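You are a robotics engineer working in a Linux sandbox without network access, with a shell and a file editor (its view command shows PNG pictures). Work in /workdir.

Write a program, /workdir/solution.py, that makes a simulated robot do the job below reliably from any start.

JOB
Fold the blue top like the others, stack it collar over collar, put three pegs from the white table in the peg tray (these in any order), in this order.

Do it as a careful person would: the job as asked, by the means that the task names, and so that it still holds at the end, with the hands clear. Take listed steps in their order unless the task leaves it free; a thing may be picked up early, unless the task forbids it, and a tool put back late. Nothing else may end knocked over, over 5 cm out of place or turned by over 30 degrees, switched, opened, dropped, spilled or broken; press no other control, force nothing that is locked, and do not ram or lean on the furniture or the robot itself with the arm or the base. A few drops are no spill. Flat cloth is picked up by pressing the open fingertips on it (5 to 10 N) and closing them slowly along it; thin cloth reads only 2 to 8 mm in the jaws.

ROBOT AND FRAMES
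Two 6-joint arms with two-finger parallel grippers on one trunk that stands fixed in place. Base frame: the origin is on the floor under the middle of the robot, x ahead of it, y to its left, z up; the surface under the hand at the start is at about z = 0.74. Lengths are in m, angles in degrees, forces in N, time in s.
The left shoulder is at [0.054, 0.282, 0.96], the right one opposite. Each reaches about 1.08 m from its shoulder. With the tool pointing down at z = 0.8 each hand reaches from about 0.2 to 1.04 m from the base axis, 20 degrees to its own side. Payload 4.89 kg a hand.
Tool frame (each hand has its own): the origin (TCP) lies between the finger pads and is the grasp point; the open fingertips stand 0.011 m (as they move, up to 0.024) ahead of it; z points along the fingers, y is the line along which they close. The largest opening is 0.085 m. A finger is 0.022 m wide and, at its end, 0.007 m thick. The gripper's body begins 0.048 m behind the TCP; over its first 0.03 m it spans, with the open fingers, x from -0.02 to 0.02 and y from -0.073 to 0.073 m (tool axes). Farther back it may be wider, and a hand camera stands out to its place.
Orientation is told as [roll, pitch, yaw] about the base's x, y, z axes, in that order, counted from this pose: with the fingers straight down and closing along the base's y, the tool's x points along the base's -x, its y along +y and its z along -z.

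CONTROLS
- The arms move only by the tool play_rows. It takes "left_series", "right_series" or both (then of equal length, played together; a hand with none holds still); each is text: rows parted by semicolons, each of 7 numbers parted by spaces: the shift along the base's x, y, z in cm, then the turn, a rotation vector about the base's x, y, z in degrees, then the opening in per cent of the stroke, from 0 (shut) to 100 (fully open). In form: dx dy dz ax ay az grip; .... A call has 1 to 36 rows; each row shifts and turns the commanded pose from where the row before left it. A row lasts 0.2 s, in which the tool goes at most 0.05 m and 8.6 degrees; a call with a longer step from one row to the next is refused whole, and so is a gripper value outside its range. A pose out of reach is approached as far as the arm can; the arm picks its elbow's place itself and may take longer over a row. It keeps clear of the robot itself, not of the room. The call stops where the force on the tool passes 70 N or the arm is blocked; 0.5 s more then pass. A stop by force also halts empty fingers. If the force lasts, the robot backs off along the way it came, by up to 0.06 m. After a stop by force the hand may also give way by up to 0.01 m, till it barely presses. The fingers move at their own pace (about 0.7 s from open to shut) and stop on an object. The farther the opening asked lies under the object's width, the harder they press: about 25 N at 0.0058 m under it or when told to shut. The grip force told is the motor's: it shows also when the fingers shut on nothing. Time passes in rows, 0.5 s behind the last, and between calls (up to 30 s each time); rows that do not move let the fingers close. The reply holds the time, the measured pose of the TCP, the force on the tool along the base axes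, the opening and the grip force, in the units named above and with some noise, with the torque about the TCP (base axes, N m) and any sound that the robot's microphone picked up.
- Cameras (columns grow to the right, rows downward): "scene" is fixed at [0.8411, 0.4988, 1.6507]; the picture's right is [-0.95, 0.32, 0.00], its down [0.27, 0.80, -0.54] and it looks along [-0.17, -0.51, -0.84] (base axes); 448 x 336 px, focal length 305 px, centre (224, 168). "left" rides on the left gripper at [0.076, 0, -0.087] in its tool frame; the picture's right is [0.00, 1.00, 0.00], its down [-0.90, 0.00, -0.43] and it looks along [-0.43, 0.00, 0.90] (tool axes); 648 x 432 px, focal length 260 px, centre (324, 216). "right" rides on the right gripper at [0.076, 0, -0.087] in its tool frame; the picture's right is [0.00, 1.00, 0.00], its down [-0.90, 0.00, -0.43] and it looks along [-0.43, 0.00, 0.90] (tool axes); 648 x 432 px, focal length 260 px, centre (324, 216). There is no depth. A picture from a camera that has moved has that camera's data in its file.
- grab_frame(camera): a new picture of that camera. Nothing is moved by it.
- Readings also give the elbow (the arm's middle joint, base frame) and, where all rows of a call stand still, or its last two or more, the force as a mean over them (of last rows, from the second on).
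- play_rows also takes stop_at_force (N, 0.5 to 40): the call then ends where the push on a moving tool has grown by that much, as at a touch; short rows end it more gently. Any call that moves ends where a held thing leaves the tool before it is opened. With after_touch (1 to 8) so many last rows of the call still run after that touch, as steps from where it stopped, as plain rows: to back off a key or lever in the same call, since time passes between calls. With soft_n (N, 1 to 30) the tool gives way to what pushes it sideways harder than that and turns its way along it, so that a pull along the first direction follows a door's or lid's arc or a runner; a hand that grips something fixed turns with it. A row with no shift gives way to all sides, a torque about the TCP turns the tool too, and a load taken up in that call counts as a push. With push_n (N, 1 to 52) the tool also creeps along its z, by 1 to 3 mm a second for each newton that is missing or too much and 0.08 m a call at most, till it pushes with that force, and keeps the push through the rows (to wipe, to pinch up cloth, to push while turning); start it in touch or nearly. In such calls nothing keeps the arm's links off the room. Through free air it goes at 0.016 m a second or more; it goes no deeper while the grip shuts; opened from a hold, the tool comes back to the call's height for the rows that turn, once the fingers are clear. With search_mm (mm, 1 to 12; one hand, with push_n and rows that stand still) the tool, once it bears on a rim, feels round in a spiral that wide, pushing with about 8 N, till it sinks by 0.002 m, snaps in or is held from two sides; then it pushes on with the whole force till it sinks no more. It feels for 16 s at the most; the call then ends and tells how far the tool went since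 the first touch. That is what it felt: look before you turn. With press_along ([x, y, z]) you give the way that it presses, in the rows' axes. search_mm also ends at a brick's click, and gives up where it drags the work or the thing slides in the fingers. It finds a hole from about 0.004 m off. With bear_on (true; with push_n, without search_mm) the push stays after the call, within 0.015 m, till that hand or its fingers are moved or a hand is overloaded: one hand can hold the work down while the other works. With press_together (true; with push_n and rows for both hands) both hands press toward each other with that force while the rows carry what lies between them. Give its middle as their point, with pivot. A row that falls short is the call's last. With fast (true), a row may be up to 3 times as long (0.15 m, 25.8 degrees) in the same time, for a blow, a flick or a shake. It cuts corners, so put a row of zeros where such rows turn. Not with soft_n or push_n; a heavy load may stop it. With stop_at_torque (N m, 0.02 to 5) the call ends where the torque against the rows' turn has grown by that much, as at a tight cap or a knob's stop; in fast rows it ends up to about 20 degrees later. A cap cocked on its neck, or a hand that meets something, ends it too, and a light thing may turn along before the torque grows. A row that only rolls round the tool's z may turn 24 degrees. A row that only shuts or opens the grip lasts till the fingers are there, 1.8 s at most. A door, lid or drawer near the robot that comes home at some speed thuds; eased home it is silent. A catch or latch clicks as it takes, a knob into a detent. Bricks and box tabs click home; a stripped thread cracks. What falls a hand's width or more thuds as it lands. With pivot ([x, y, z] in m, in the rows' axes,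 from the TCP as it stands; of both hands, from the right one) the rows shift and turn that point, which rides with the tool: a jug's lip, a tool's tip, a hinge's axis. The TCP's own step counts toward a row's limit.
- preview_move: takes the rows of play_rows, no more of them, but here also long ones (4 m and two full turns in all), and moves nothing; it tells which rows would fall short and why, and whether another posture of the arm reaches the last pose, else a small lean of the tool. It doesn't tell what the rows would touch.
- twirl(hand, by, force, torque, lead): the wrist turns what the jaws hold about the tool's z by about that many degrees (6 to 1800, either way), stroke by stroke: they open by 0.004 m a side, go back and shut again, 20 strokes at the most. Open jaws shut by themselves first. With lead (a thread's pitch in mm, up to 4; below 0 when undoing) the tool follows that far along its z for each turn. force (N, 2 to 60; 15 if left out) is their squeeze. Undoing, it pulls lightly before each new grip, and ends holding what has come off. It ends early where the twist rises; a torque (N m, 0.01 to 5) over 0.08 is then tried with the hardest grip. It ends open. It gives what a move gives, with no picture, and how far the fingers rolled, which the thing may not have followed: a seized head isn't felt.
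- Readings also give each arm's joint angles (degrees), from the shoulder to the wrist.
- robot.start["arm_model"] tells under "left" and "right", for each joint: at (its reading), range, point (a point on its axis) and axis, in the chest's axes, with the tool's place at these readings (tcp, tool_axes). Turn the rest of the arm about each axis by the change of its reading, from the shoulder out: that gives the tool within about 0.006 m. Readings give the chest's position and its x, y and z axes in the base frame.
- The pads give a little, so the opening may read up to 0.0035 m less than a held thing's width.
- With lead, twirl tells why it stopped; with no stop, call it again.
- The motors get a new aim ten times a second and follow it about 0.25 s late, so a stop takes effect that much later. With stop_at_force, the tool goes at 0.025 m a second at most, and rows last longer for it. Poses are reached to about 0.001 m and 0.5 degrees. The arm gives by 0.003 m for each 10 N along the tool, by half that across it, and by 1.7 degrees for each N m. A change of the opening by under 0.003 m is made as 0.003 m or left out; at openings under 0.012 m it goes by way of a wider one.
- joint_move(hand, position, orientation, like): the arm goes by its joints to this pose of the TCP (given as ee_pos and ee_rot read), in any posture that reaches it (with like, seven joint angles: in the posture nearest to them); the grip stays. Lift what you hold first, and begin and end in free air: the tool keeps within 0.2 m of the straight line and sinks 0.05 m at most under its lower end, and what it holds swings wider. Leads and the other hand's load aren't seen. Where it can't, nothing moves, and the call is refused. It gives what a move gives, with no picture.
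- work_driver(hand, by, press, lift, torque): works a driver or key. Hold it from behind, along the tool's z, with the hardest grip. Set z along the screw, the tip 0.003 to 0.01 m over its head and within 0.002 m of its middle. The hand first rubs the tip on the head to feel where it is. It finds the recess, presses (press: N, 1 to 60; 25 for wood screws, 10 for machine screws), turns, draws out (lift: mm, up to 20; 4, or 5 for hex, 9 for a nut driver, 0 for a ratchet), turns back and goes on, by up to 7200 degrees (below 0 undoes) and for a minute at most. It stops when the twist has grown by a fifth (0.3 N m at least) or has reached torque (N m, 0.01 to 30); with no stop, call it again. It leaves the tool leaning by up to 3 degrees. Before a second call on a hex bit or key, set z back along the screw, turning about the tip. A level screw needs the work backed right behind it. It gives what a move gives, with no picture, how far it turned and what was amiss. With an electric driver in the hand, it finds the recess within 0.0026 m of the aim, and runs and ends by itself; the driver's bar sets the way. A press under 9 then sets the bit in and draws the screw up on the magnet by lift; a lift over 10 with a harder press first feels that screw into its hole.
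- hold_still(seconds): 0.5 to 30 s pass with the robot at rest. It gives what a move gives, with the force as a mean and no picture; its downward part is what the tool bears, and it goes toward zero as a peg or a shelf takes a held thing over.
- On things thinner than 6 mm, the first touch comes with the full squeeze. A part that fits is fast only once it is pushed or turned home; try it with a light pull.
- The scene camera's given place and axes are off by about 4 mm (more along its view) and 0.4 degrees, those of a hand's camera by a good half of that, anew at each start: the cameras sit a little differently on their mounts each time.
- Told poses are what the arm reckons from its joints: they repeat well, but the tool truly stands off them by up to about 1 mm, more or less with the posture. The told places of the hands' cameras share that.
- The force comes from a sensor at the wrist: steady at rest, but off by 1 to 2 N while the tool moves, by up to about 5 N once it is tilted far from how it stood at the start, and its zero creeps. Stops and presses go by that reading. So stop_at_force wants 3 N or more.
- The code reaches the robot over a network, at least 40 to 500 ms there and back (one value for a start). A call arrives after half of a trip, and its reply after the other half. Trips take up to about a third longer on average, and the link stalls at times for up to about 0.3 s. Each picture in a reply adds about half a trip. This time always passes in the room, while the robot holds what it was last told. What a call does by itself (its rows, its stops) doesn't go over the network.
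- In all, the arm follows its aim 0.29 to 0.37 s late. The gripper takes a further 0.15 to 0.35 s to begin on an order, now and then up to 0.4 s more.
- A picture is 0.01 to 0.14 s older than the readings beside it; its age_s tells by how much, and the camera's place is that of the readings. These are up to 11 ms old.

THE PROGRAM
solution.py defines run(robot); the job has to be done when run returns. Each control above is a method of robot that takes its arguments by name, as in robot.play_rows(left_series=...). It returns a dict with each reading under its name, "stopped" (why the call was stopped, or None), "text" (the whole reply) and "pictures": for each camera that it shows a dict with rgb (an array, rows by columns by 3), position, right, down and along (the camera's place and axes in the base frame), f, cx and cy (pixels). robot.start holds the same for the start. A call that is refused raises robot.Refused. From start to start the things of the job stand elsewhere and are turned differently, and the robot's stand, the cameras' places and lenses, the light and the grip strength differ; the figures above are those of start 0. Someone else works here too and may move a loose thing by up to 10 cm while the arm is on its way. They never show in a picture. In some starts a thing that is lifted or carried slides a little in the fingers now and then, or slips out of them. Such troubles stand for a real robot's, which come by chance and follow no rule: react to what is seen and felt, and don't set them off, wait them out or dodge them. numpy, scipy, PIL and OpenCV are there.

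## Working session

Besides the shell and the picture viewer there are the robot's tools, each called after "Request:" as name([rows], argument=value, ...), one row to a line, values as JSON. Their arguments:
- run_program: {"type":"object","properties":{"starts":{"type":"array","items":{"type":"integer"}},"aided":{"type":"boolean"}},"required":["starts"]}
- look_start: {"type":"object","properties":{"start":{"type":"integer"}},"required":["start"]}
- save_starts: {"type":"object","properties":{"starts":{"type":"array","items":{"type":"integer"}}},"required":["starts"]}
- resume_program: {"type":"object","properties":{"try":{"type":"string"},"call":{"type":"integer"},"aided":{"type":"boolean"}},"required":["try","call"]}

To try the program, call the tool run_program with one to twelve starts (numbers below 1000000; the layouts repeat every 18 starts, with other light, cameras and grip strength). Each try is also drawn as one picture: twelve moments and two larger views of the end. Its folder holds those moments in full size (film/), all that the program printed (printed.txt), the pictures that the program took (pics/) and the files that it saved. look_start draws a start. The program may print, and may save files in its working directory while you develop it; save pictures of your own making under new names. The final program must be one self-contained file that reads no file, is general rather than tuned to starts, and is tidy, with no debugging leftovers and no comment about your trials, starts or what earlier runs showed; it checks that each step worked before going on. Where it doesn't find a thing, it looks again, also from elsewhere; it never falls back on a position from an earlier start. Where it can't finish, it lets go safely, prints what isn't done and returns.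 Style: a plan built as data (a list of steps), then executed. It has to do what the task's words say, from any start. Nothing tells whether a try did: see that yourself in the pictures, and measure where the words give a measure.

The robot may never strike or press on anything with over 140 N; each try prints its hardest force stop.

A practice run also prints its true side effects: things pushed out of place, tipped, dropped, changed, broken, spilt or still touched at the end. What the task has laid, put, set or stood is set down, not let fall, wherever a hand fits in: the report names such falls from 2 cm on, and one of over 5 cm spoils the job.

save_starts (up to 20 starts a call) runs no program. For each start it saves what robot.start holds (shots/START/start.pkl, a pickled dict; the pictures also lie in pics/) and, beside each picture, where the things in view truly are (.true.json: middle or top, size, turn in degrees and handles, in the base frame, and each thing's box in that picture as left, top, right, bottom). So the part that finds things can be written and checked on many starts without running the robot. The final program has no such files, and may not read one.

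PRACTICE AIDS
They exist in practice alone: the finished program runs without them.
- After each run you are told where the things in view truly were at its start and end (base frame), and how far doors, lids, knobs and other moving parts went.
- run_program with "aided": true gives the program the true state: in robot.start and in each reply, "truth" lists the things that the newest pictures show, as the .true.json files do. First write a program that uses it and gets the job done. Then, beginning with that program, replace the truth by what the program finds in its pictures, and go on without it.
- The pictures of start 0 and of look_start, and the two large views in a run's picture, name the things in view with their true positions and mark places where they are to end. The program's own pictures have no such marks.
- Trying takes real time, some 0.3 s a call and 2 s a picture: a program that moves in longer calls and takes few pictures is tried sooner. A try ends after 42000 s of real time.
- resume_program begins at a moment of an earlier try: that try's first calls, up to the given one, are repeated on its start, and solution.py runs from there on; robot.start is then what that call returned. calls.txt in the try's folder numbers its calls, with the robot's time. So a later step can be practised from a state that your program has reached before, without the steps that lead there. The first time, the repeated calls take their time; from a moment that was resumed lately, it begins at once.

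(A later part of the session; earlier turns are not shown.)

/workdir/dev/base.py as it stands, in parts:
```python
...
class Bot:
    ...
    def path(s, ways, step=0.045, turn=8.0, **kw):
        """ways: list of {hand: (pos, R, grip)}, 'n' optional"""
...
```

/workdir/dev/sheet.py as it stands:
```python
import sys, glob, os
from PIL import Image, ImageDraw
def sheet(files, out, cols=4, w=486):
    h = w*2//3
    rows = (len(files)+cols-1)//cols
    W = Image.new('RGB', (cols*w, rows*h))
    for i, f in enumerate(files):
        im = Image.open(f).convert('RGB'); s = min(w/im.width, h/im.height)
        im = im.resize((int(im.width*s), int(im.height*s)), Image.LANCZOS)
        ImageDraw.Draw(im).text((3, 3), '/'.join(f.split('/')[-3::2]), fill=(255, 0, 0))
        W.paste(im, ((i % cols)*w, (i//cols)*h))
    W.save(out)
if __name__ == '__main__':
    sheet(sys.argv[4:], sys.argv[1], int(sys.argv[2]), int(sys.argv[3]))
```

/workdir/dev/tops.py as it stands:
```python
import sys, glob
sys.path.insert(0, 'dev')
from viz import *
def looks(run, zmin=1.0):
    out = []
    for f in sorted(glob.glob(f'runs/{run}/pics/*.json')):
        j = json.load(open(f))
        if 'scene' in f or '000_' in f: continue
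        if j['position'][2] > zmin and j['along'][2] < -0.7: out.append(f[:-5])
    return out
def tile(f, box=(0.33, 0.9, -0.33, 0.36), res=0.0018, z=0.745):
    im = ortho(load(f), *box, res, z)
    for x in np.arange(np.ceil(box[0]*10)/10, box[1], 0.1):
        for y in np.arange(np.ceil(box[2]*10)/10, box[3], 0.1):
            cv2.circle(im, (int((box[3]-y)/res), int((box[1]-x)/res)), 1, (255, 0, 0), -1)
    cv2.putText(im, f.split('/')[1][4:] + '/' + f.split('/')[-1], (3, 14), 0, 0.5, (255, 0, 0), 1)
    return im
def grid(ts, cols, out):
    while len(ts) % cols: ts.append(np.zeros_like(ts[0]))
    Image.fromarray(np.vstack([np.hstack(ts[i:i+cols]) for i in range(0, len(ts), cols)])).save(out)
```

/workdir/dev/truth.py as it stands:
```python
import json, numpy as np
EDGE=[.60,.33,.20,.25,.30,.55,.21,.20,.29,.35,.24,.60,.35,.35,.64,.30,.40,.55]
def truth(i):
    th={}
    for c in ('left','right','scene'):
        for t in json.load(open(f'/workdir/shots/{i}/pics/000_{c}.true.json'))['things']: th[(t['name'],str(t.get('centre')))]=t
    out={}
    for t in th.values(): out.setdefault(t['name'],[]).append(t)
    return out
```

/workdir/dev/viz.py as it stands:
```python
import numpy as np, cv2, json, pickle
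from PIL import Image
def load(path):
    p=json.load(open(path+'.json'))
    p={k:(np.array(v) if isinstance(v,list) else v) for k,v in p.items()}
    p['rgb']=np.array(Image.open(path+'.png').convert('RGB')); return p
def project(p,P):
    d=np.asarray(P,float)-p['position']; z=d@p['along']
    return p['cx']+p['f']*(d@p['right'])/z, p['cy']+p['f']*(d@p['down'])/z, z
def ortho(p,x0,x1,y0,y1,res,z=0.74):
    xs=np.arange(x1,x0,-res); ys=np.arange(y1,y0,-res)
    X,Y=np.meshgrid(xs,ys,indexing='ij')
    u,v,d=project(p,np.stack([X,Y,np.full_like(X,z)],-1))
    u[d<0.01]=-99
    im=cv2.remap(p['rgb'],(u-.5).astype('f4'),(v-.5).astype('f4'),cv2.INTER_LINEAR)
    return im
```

Request:
run_program(starts=[1,13,14,15,16,17], aided=true)

```text
start 1: the program ran to its end; ended at 17 s after 12 calls; force stops 0; side effects: none; picture: runs/012_start1/film.png
truly, at the start (base frame, m): blue pyjama top middle [0.548, 0.42, 0.771], its own corners (two of the hem, then the upper outer ends) [[0.503, 0.312, 0.746], [0.591, 0.413, 0.746], [0.559, 0.414, 0.75], [0.461, 0.372, 0.745]], the middle of its top edge [0.557, 0.488, 0.748], 21% lying open; peg middle [0.732, -0.132, 0.748], turned 78.0 degrees; peg middle [0.518, -0.043, 0.748], turned -86.0 degrees; peg middle [0.459, -0.184, 0.748], turned -156.0 degrees; folded pyjama top middle [0.72, -0.38, 0.771], turned -111.0 degrees; folded pyjama top middle [0.715, -0.385, 0.75], turned -113.0 degrees; wash basket middle [0.548, 0.42, 0.767], turned 4.0 degrees; peg tray middle [0.45, -0.461, 0.76], turned 56.0 degrees
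truly, at the end (base frame, m): blue pyjama top middle [0.548, 0.42, 0.771], its own corners (two of the hem, then the upper outer ends) [[0.503, 0.312, 0.746], [0.591, 0.413, 0.746], [0.559, 0.414, 0.75], [0.461, 0.372, 0.745]], the middle of its top edge [0.557, 0.488, 0.748], 21% lying open; peg middle [0.732, -0.132, 0.748], turned 78.0 degrees; pot top [0.45, -0.461, 0.744], turned 56.0 degrees; peg middle [0.518, -0.043, 0.748], turned -86.0 degrees; peg middle [0.459, -0.184, 0.748], turned -156.0 degrees; wash basket middle [0.548, 0.42, 0.767], turned 4.0 degrees; folded pyjama top middle [0.72, -0.38, 0.771], turned -111.0 degrees

start 13: the program ran to its end; ended at 20 s after 12 calls; force stops 0; side effects: none; picture: runs/012_start13/film.png
truly, at the start (base frame, m): blue pyjama top middle [0.669, 0.686, 0.771], its own corners (two of the hem, then the upper outer ends) [[0.658, 0.57, 0.746], [0.712, 0.692, 0.746], [0.681, 0.684, 0.75], [0.601, 0.614, 0.745]], the middle of its top edge [0.657, 0.754, 0.748], 21% lying open; peg middle [0.43, 0.381, 0.748], turned 39.0 degrees; pot top [0.521, -0.231, 0.744], turned -65.0 degrees; peg middle [0.666, 0.375, 0.748], turned 20.0 degrees; peg middle [0.582, 0.387, 0.748], turned 20.0 degrees; wash basket middle [0.669, 0.686, 0.767], turned 22.0 degrees; folded pyjama top middle [0.692, 0.007, 0.771], turned -107.0 degrees; folded pyjama top middle [0.687, -0.002, 0.75], turned -109.0 degrees; peg tray middle [0.521, -0.231, 0.76], turned -65.0 degrees
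truly, at the end (base frame, m): blue pyjama top middle [0.669, 0.686, 0.771], its own corners (two of the hem, then the upper outer ends) [[0.658, 0.57, 0.746], [0.712, 0.692, 0.746], [0.681, 0.684, 0.75], [0.601, 0.614, 0.745]], the middle of its top edge [0.657, 0.754, 0.748], 21% lying open; peg middle [0.43, 0.381, 0.748], turned 39.0 degrees; pot top [0.521, -0.231, 0.744], turned -65.0 degrees; peg middle [0.666, 0.375, 0.748], turned 20.0 degrees; peg middle [0.582, 0.387, 0.748], turned 20.0 degrees; peg tray middle [0.521, -0.231, 0.76], turned -65.0 degrees

start 14: the program ran to its end; ended at 18 s after 12 calls; force stops 0; side effects: none; picture: runs/012_start14/film.png
truly, at the start (base frame, m): blue pyjama top middle [0.98, 0.384, 0.771], its own corners (two of the hem, then the upper outer ends) [[0.901, 0.298, 0.746], [1.017, 0.363, 0.746], [0.988, 0.375, 0.75], [0.882, 0.368, 0.745]], the middle of its top edge [1.011, 0.445, 0.748], 21% lying open; peg middle [0.713, -0.041, 0.748], turned 119.0 degrees; pot top [0.739, -0.497, 0.744], turned -74.0 degrees; peg middle [0.872, -0.043, 0.748], turned -69.0 degrees; peg middle [0.717, -0.367, 0.748], turned 134.0 degrees; peg tray middle [0.739, -0.497, 0.76], turned -74.0 degrees; folded pyjama top middle [0.972, -0.248, 0.771], turned -82.0 degrees; folded pyjama top middle [0.975, -0.251, 0.75], turned -85.0 degrees
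truly, at the end (base frame, m): blue pyjama top middle [0.98, 0.384, 0.771], its own corners (two of the hem, then the upper outer ends) [[0.901, 0.298, 0.746], [1.017, 0.363, 0.746], [0.988, 0.375, 0.75], [0.882, 0.368, 0.745]], the middle of its top edge [1.011, 0.445, 0.748], 21% lying open; peg middle [0.713, -0.041, 0.748], turned 119.0 degrees; pot top [0.739, -0.497, 0.744], turned -74.0 degrees; peg middle [0.872, -0.043, 0.748], turned -69.0 degrees; peg middle [0.717, -0.367, 0.748], turned 134.0 degrees

start 15: the program ran to its end; ended at 19 s after 12 calls; force stops 0; side effects: none; picture: runs/012_start15/film.png
truly, at the start (base frame, m): blue pyjama top middle [0.522, 0.878, 0.771], its own corners (two of the hem, then the upper outer ends) [[0.485, 0.767, 0.746], [0.565, 0.874, 0.746], [0.533, 0.873, 0.75], [0.439, 0.824, 0.745]], the middle of its top edge [0.526, 0.947, 0.748], 21% lying open; peg middle [0.405, 0.022, 0.748], turned 1.0 degrees; pot top [0.446, -0.194, 0.744], turned -43.0 degrees; peg middle [0.361, 0.331, 0.748], turned -151.0 degrees; peg middle [0.452, 0.214, 0.748], turned -159.0 degrees; folded pyjama top middle [0.626, 0.034, 0.771], turned -91.0 degrees; folded pyjama top middle [0.623, 0.024, 0.75], turned -93.0 degrees; peg tray middle [0.446, -0.194, 0.76], turned -43.0 degrees
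truly, at the end (base frame, m): blue pyjama top middle [0.522, 0.878, 0.771], its own corners (two of the hem, then the upper outer ends) [[0.485, 0.767, 0.746], [0.565, 0.874, 0.746], [0.533, 0.873, 0.75], [0.439, 0.824, 0.745]], the middle of its top edge [0.526, 0.947, 0.748], 21% lying open; peg middle [0.405, 0.022, 0.748], turned 1.0 degrees; pot top [0.446, -0.194, 0.744], turned -43.0 degrees; peg middle [0.361, 0.331, 0.748], turned -151.0 degrees; peg middle [0.452, 0.214, 0.748], turned -159.0 degrees; peg tray middle [0.446, -0.194, 0.76], turned -43.0 degrees

start 16: the program ran to its end; ended at 17 s after 12 calls; force stops 0; side effects: none; picture: runs/012_start16/film.png
truly, at the start (base frame, m): blue pyjama top middle [0.612, 0.435, 0.771], its own corners (two of the hem, then the upper outer ends) [[0.577, 0.324, 0.746], [0.655, 0.432, 0.746], [0.623, 0.43, 0.75], [0.53, 0.379, 0.745]], the middle of its top edge [0.615, 0.503, 0.748], 21% lying open; peg middle [0.618, -0.074, 0.748], turned -71.0 degrees; pot top [0.782, -0.466, 0.744], turned 14.0 degrees; peg middle [0.482, -0.07, 0.748], turned -141.0 degrees; peg middle [0.501, -0.29, 0.748], turned -12.0 degrees; folded pyjama top middle [0.744, -0.254, 0.771], turned -83.0 degrees; folded pyjama top middle [0.747, -0.258, 0.75], turned -85.0 degrees; peg tray middle [0.782, -0.466, 0.76], turned 14.0 degrees; wash basket middle [0.612, 0.435, 0.767], turned 9.0 degrees
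truly, at the end (base frame, m): blue pyjama top middle [0.612, 0.435, 0.771], its own corners (two of the hem, then the upper outer ends) [[0.577, 0.324, 0.746], [0.655, 0.432, 0.746], [0.623, 0.43, 0.75], [0.53, 0.379, 0.745]], the middle of its top edge [0.615, 0.503, 0.748], 21% lying open; peg middle [0.618, -0.074, 0.748], turned -71.0 degrees; pot top [0.782, -0.466, 0.744], turned 14.0 degrees; peg middle [0.482, -0.07, 0.748], turned -141.0 degrees; peg middle [0.501, -0.29, 0.748], turned -12.0 degrees; wash basket middle [0.612, 0.435, 0.767], turned 9.0 degrees

start 17: the program ran to its end; ended at 19 s after 12 calls; force stops 0; side effects: none; picture: runs/012_start17/film.png
truly, at the start (base frame, m): blue pyjama top middle [0.833, 0.54, 0.771], its own corners (two of the hem, then the upper outer ends) [[0.794, 0.43, 0.746], [0.876, 0.535, 0.746], [0.844, 0.534, 0.75], [0.749, 0.487, 0.745]], the middle of its top edge [0.838, 0.608, 0.748], 21% lying open; peg middle [0.728, 0.061, 0.748], turned -14.0 degrees; pot top [0.74, -0.513, 0.744], turned -165.0 degrees; peg middle [0.652, -0.237, 0.748], turned 137.0 degrees; peg middle [0.732, -0.098, 0.748], turned 104.0 degrees; peg tray middle [0.74, -0.513, 0.76], turned -165.0 degrees; folded pyjama top middle [0.95, -0.195, 0.771], turned -100.0 degrees; folded pyjama top middle [0.946, -0.209, 0.75], turned -103.0 degrees; wash basket middle [0.833, 0.539, 0.767], turned 7.0 degrees
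truly, at the end (base frame, m): blue pyjama top middle [0.833, 0.54, 0.771], its own corners (two of the hem, then the upper outer ends) [[0.794, 0.43, 0.746], [0.876, 0.535, 0.746], [0.844, 0.534, 0.75], [0.749, 0.487, 0.745]], the middle of its top edge [0.838, 0.608, 0.748], 21% lying open; peg middle [0.728, 0.061, 0.748], turned -14.0 degrees; pot top [0.74, -0.513, 0.744], turned -165.0 degrees; peg middle [0.652, -0.237, 0.748], turned 137.0 degrees; peg middle [0.732, -0.098, 0.748], turned 104.0 degrees
```

```bash
cd /workdir; ls runs/011_start10/pics; cat runs/011_start10/log.txt; python3 dev/sheet.py /tmp/s.png 4 486 $(for i in 10 6 0 2; do ls runs/011_start$i/pics/*[1-9]*_{left,right}.png | grep -v 000_ | sort | head -8; done)
```

```text
000_left.json
000_left.png
000_right.json
000_right.png
000_scene.json
000_scene.png
002_left.json
002_left.png
003_right.json
003_right.png
006_left.json
006_left.png
007_right.json
007_right.png
010_left.json
010_left.png
011_right.json
011_right.png
014_left.json
014_left.png
015_right.json
015_right.png
a 2.6 None [-22.0, -17.7, 0.0, 85.2, 67.5, 90.0, -22.1] [5.6, -12.5, 0.0, 81.6, 69.2, 89.8, 5.6]
wall 7.1 None [-35.7, -38.4, 0.0, 127.2, 143.4, 59.9, -109.9] [8.4, -26.3, 0.0, 122.7, 156.0, 97.2, -85.9]
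b 13.3 None [-7.6, -2.0, 0.0, 87.5, 85.6, 90.2, 82.2] [15.0, 7.1, 0.0, 78.0, 85.1, 90.3, 105.0]
c 19.3 None [-19.5, -2.4, 0.0, 87.8, 85.1, 89.8, -109.5] [-1.8, -0.7, 0.0, 86.2, 85.6, 89.8, -91.7]
```

View /tmp/s.png

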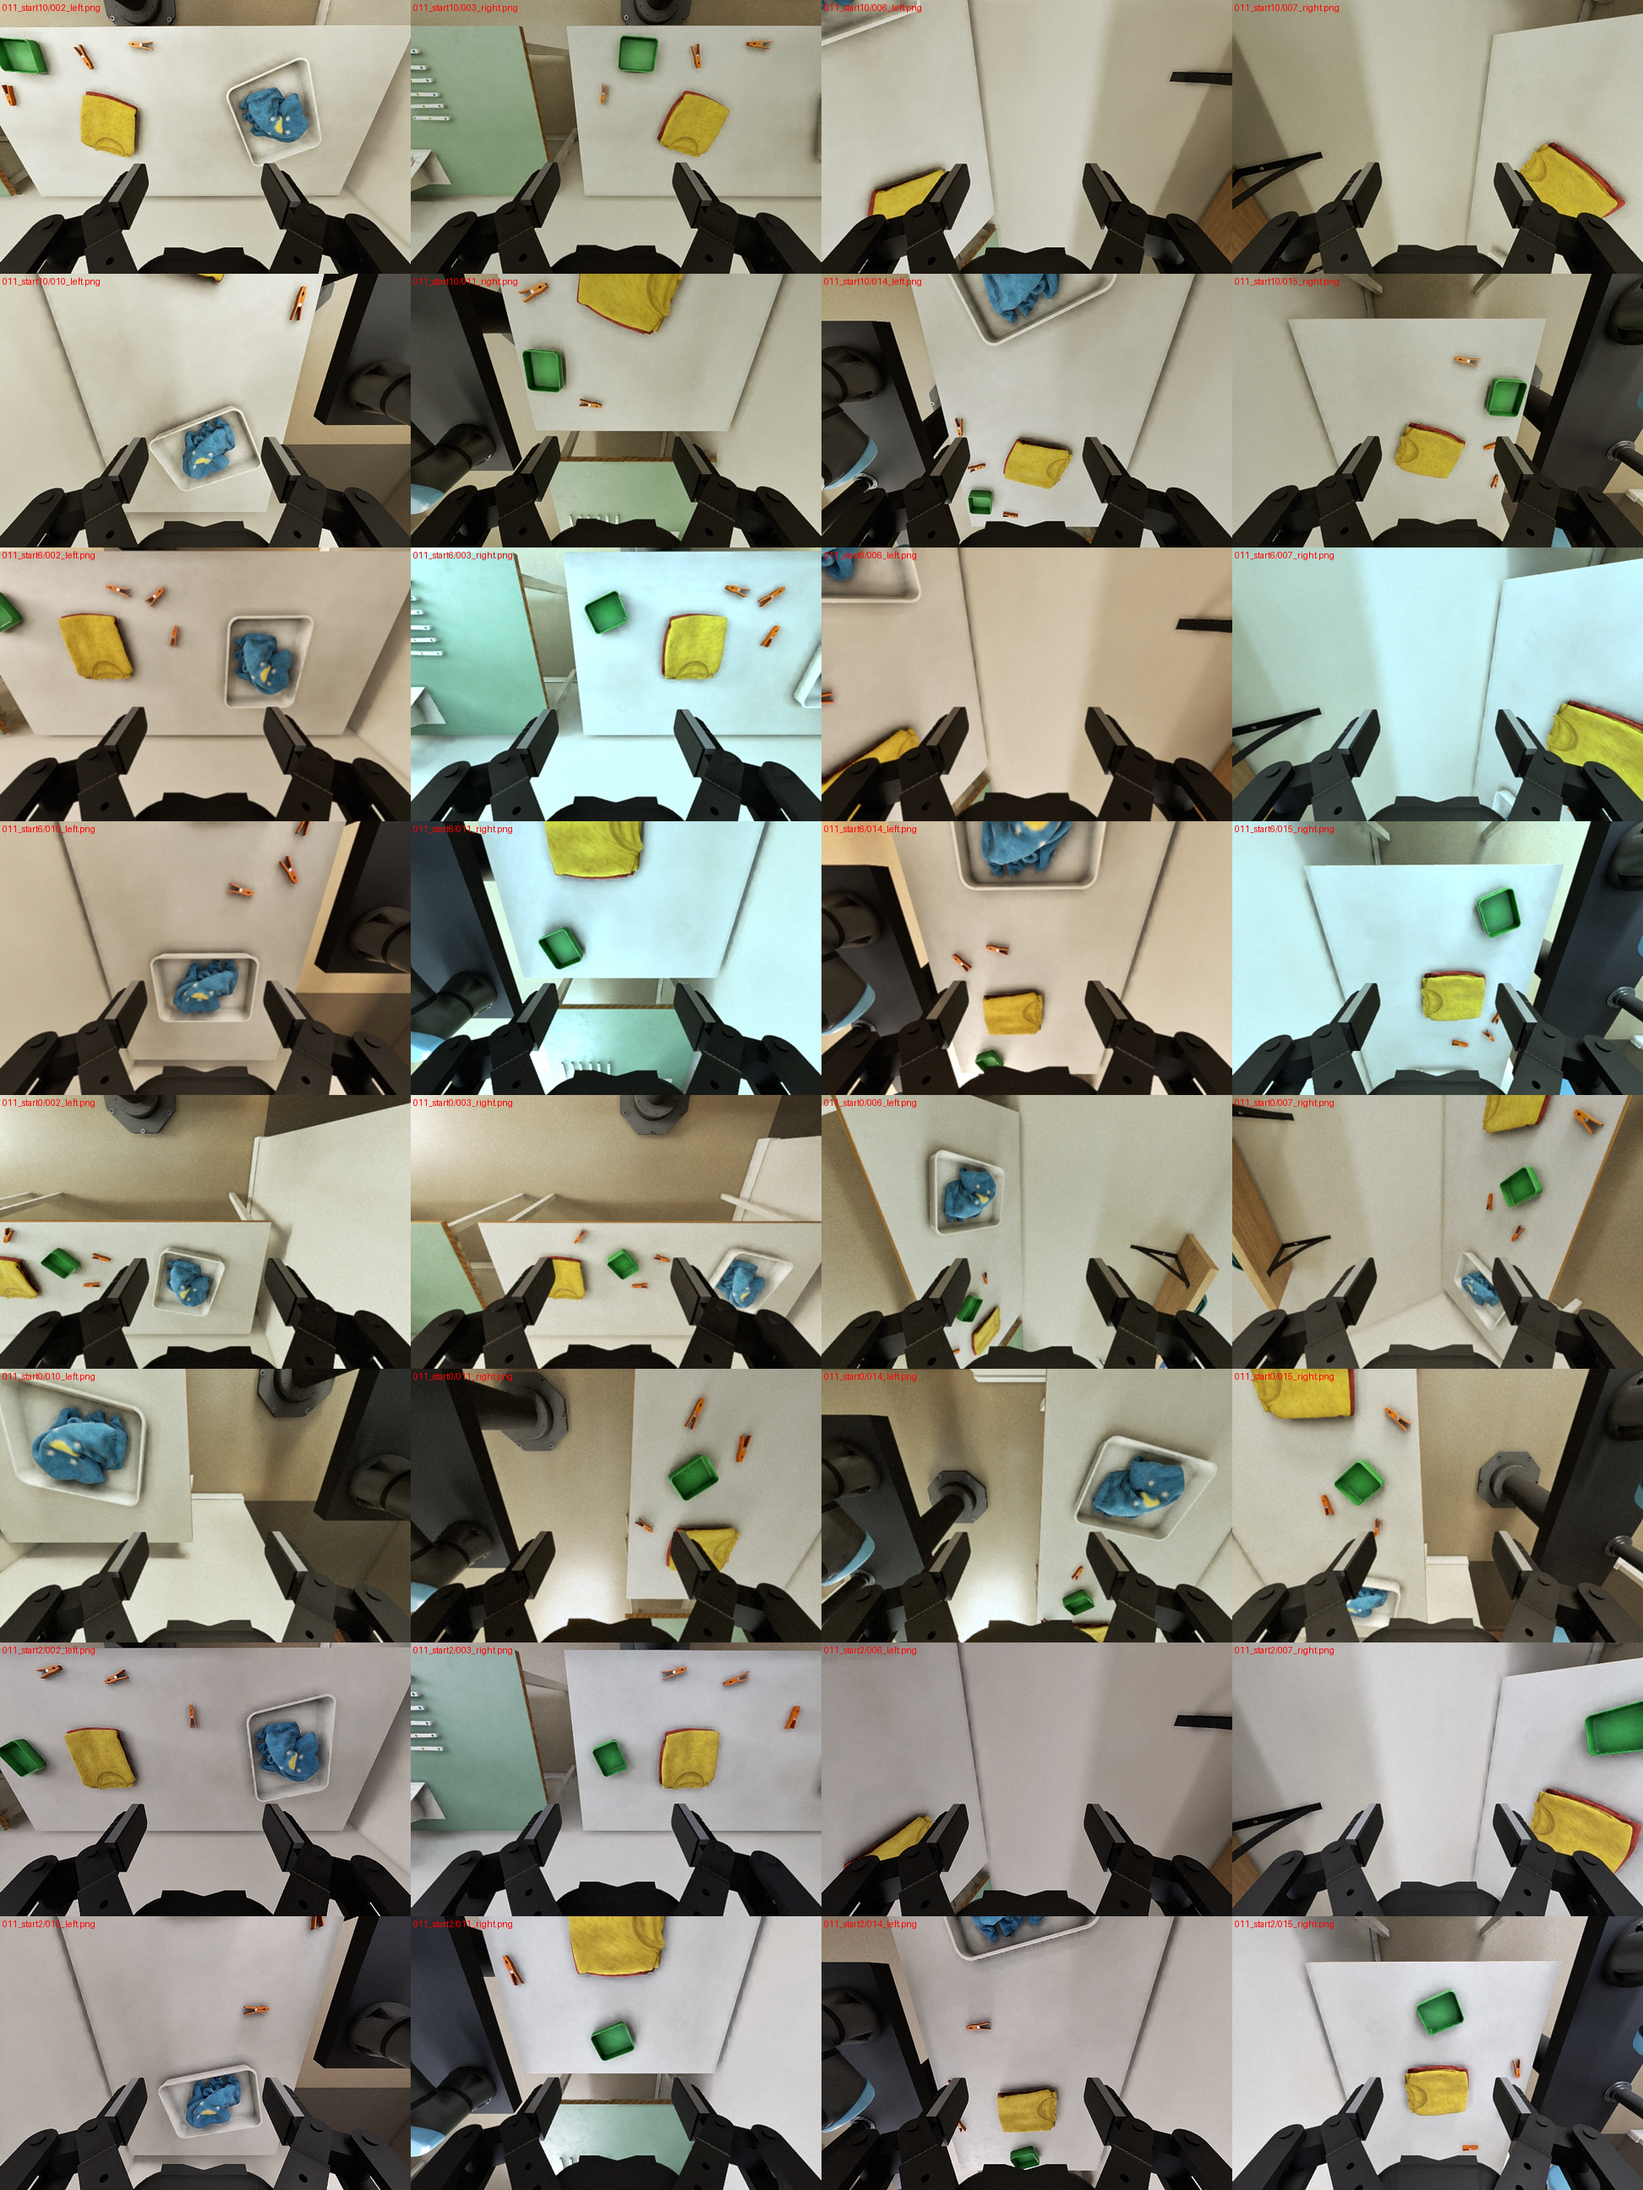

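```bash
cd /workdir; python3 - <<'E'
import sys; sys.path.insert(0,'dev')
from viz import *; import glob
from truth import EDGE
def wall(p,x,y0,y1,z0,z1,res):
    ys=np.arange(y1,y0,-res); zs=np.arange(z1,z0,-res); Z,Y=np.meshgrid(zs,ys,indexing='ij')
    u,v,d=project(p,np.stack([np.full_like(Y,x),Y,Z],-1)); u[d<0.01]=-99
    im=cv2.remap(p['rgb'],(u-.5).astype('f4'),(v-.5).astype('f4'),cv2.INTER_LINEAR)
    for z in np.arange(0.8,z1,0.1):
        for y in np.arange(np.ceil(y0*10)/10,y1,0.1): cv2.circle(im,(int((y1-y)/res),int((z1-z)/res)),1,(255,0,0),-1)
        cv2.putText(im,'%.1f'%z,(0,int((z1-z)/res)),0,0.4,(255,0,0))
    for y in np.arange(np.ceil(y0*5)/5,y1,0.2): cv2.putText(im,'%.1f'%y,(int((y1-y)/res)-10,im.shape[0]-3),0,0.4,(255,0,0))
    return im
rows=[]
for r,i in (('011',0),('012',14),('011',10)):
    rows.append(np.hstack([wall(load(f'runs/{r}_start{i}/pics/{n}'),EDGE[i]+0.74,-1.1,1.1,0.7,1.9,0.003) for n in ('006_left','007_right')]))
Image.fromarray(np.vstack(rows)).save('/tmp/s.png')
E
```

```text
(no output)
```

View /tmp/s.png

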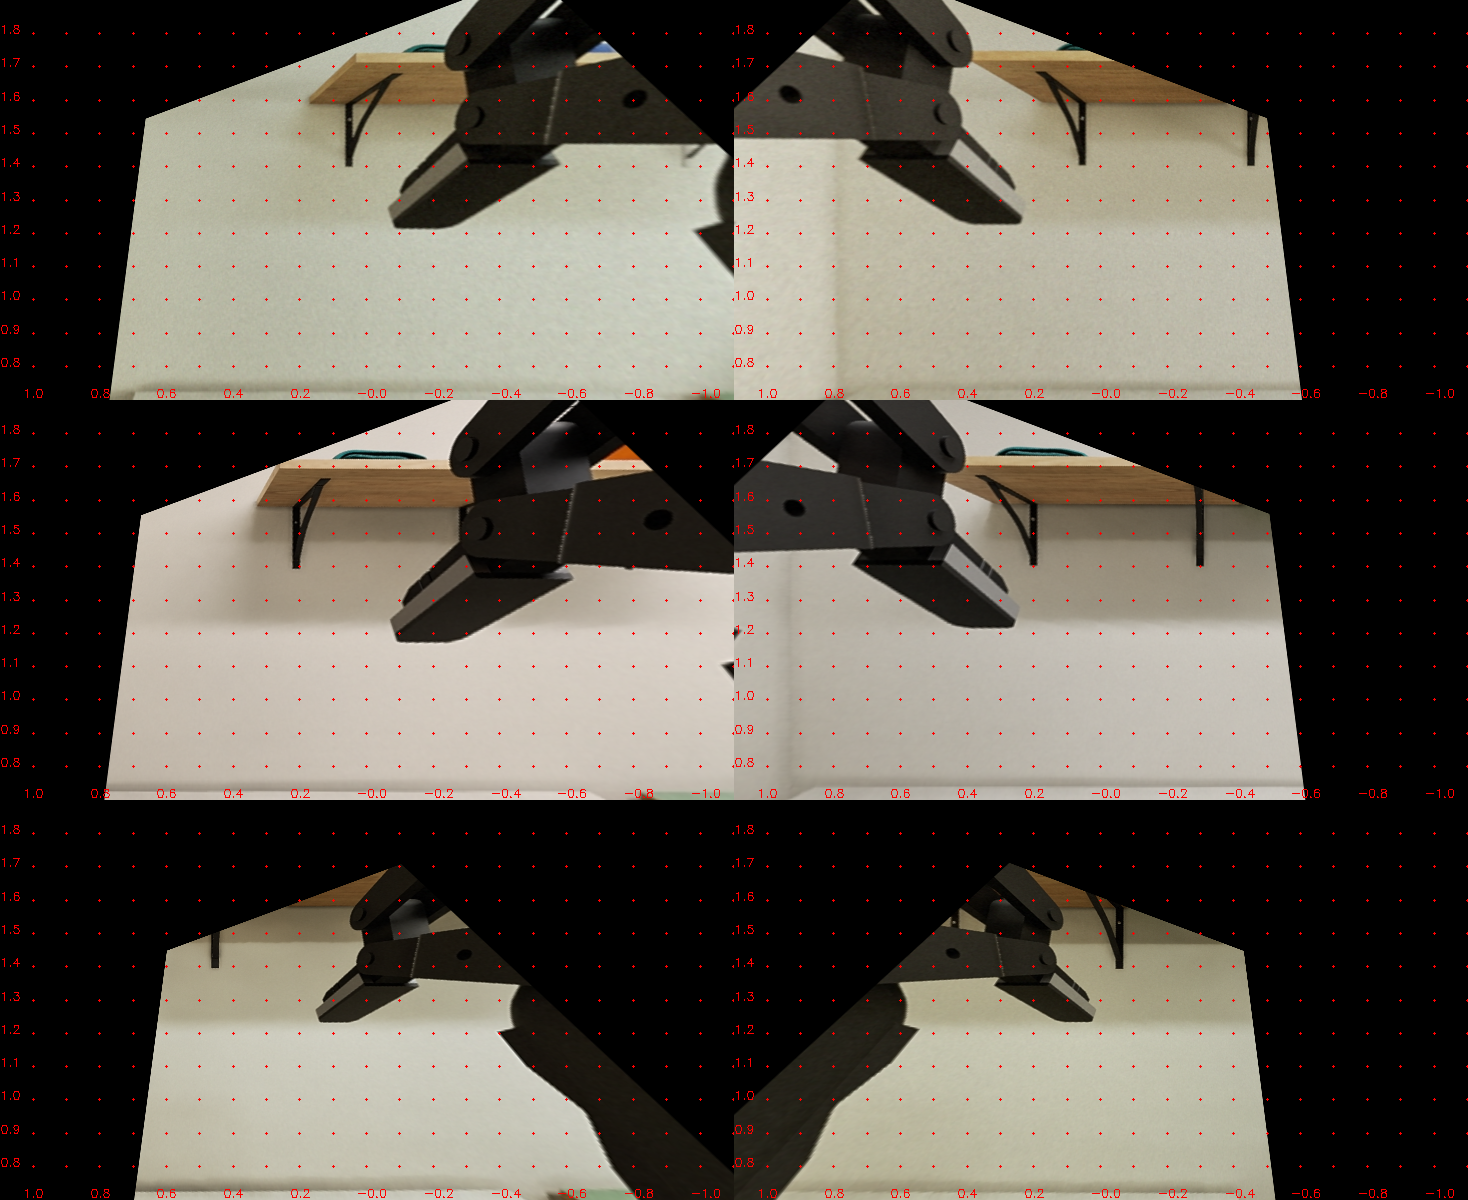

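```bash
cd /workdir; cat > /tmp/col.py <<'E'
import sys,glob,json; sys.path.insert(0,'/workdir/dev')
from viz import *
import numpy as np
out={}
for d in sorted(glob.glob('/workdir/runs/01[12]_start*')):
    th={}
    for t in json.load(open(d+'/truth.json')):
        if 'centre' in t: th[(t['name'],str(t['centre']))]=t
    for n in ('002_left','003_right','014_left','015_right'):
        p=load(f'{d}/pics/{n}'); im=cv2.GaussianBlur(p['rgb'].astype('f4'),(0,0),0.7)
        px=im.reshape(-1,3); l=px.sum(1); lo,hi=np.percentile(l,[60,90]); w=np.median(px[(l>=lo)&(l<=hi)],0)
        out.setdefault('white',[]).append(w)
        for t in th.values():
            nm=t['name']; c=np.array(t['centre'])
            if nm=='folded pyjama top' and c[2]<0.76: continue
            if nm=='wash basket': continue
            u,v,_=project(p,c)
            if not(30<u<618 and 30<v<235): continue
            r=8 if nm!='peg' else 12
            q=im[int(v)-r:int(v)+r,int(u)-r:int(u)+r].reshape(-1,3)/w
            if nm=='peg': s=(q[:,0]-q[:,2])/(q.sum(1)+.15); q=q[s>np.percentile(s,88)]
            out.setdefault(nm,[]).append(np.median(q,0))
for k,v in out.items():
    v=np.array(v); print(k,len(v),np.percentile(v,[0,5,50,95,100],axis=0).round(2).T.tolist())
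    if k!='white':
        r,g,b=v.T
        for nm,f in (('r-g',(r-g)/(r+g+.1)),('g-b',(g-b)/(g+b+.1)),('r-b',(r-b)/(r+b+.1))): print('    ',nm,np.percentile(f,[0,5,50,95,100]).round(2))
E
python3 /tmp/col.py; python3 - <<'E'
import sys,glob; sys.path.insert(0,'/workdir/dev')
from viz import *
from tops import grid
ts=[]
for i in (0,6,14,15,1,12):
    d=glob.glob(f'runs/01[12]_start{i}')[0]
    for n in ('002_left','003_right'): ts.append(ortho(load(f'{d}/pics/{n}'),0.1,1.45,-1.0,1.4,0.004))
grid(ts,3,'/tmp/s.png')
E
```

```text
white 72 [[133.67, 177.99, 200.6, 247.85, 254.5], [132.94, 174.35, 196.12, 247.03, 254.29], [125.66, 157.78, 181.48, 245.09, 254.21]]
peg 101 [[0.44, 0.57, 0.93, 1.05, 1.1], [0.18, 0.23, 0.52, 0.71, 0.81], [0.02, 0.04, 0.18, 0.4, 0.58]]
     r-g [0.09 0.17 0.26 0.36 0.42]
     g-b [0.16 0.22 0.41 0.57 0.65]
     r-b [0.24 0.4  0.6  0.76 0.82]
blue pyjama top 24 [[0.15, 0.17, 0.36, 0.51, 1.1], [0.29, 0.3, 0.6, 0.74, 1.05], [0.36, 0.38, 0.68, 0.91, 0.96]]
     r-g [-0.27 -0.27 -0.22 -0.14  0.02]
     g-b [-0.14 -0.14 -0.08  0.06  0.21]
     r-b [-0.4  -0.39 -0.31 -0.12  0.23]
folded pyjama top 20 [[0.95, 0.96, 0.99, 1.01, 1.02], [0.82, 0.82, 0.87, 0.92, 0.94], [0.26, 0.27, 0.3, 0.36, 0.39]]
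     r-g [0.03 0.04 0.06 0.08 0.08]
     g-b [0.37 0.4  0.44 0.47 0.48]
     r-b [0.41 0.44 0.49 0.52 0.53]
peg tray 16 [[0.19, 0.22, 0.31, 0.43, 0.45], [0.57, 0.63, 0.69, 0.82, 0.85], [0.26, 0.29, 0.36, 0.49, 0.5]]
     r-g [-0.43 -0.42 -0.35 -0.29 -0.29]
     g-b [0.23 0.24 0.29 0.34 0.34]
     r-b [-0.12 -0.11 -0.06 -0.01  0.  ]
```

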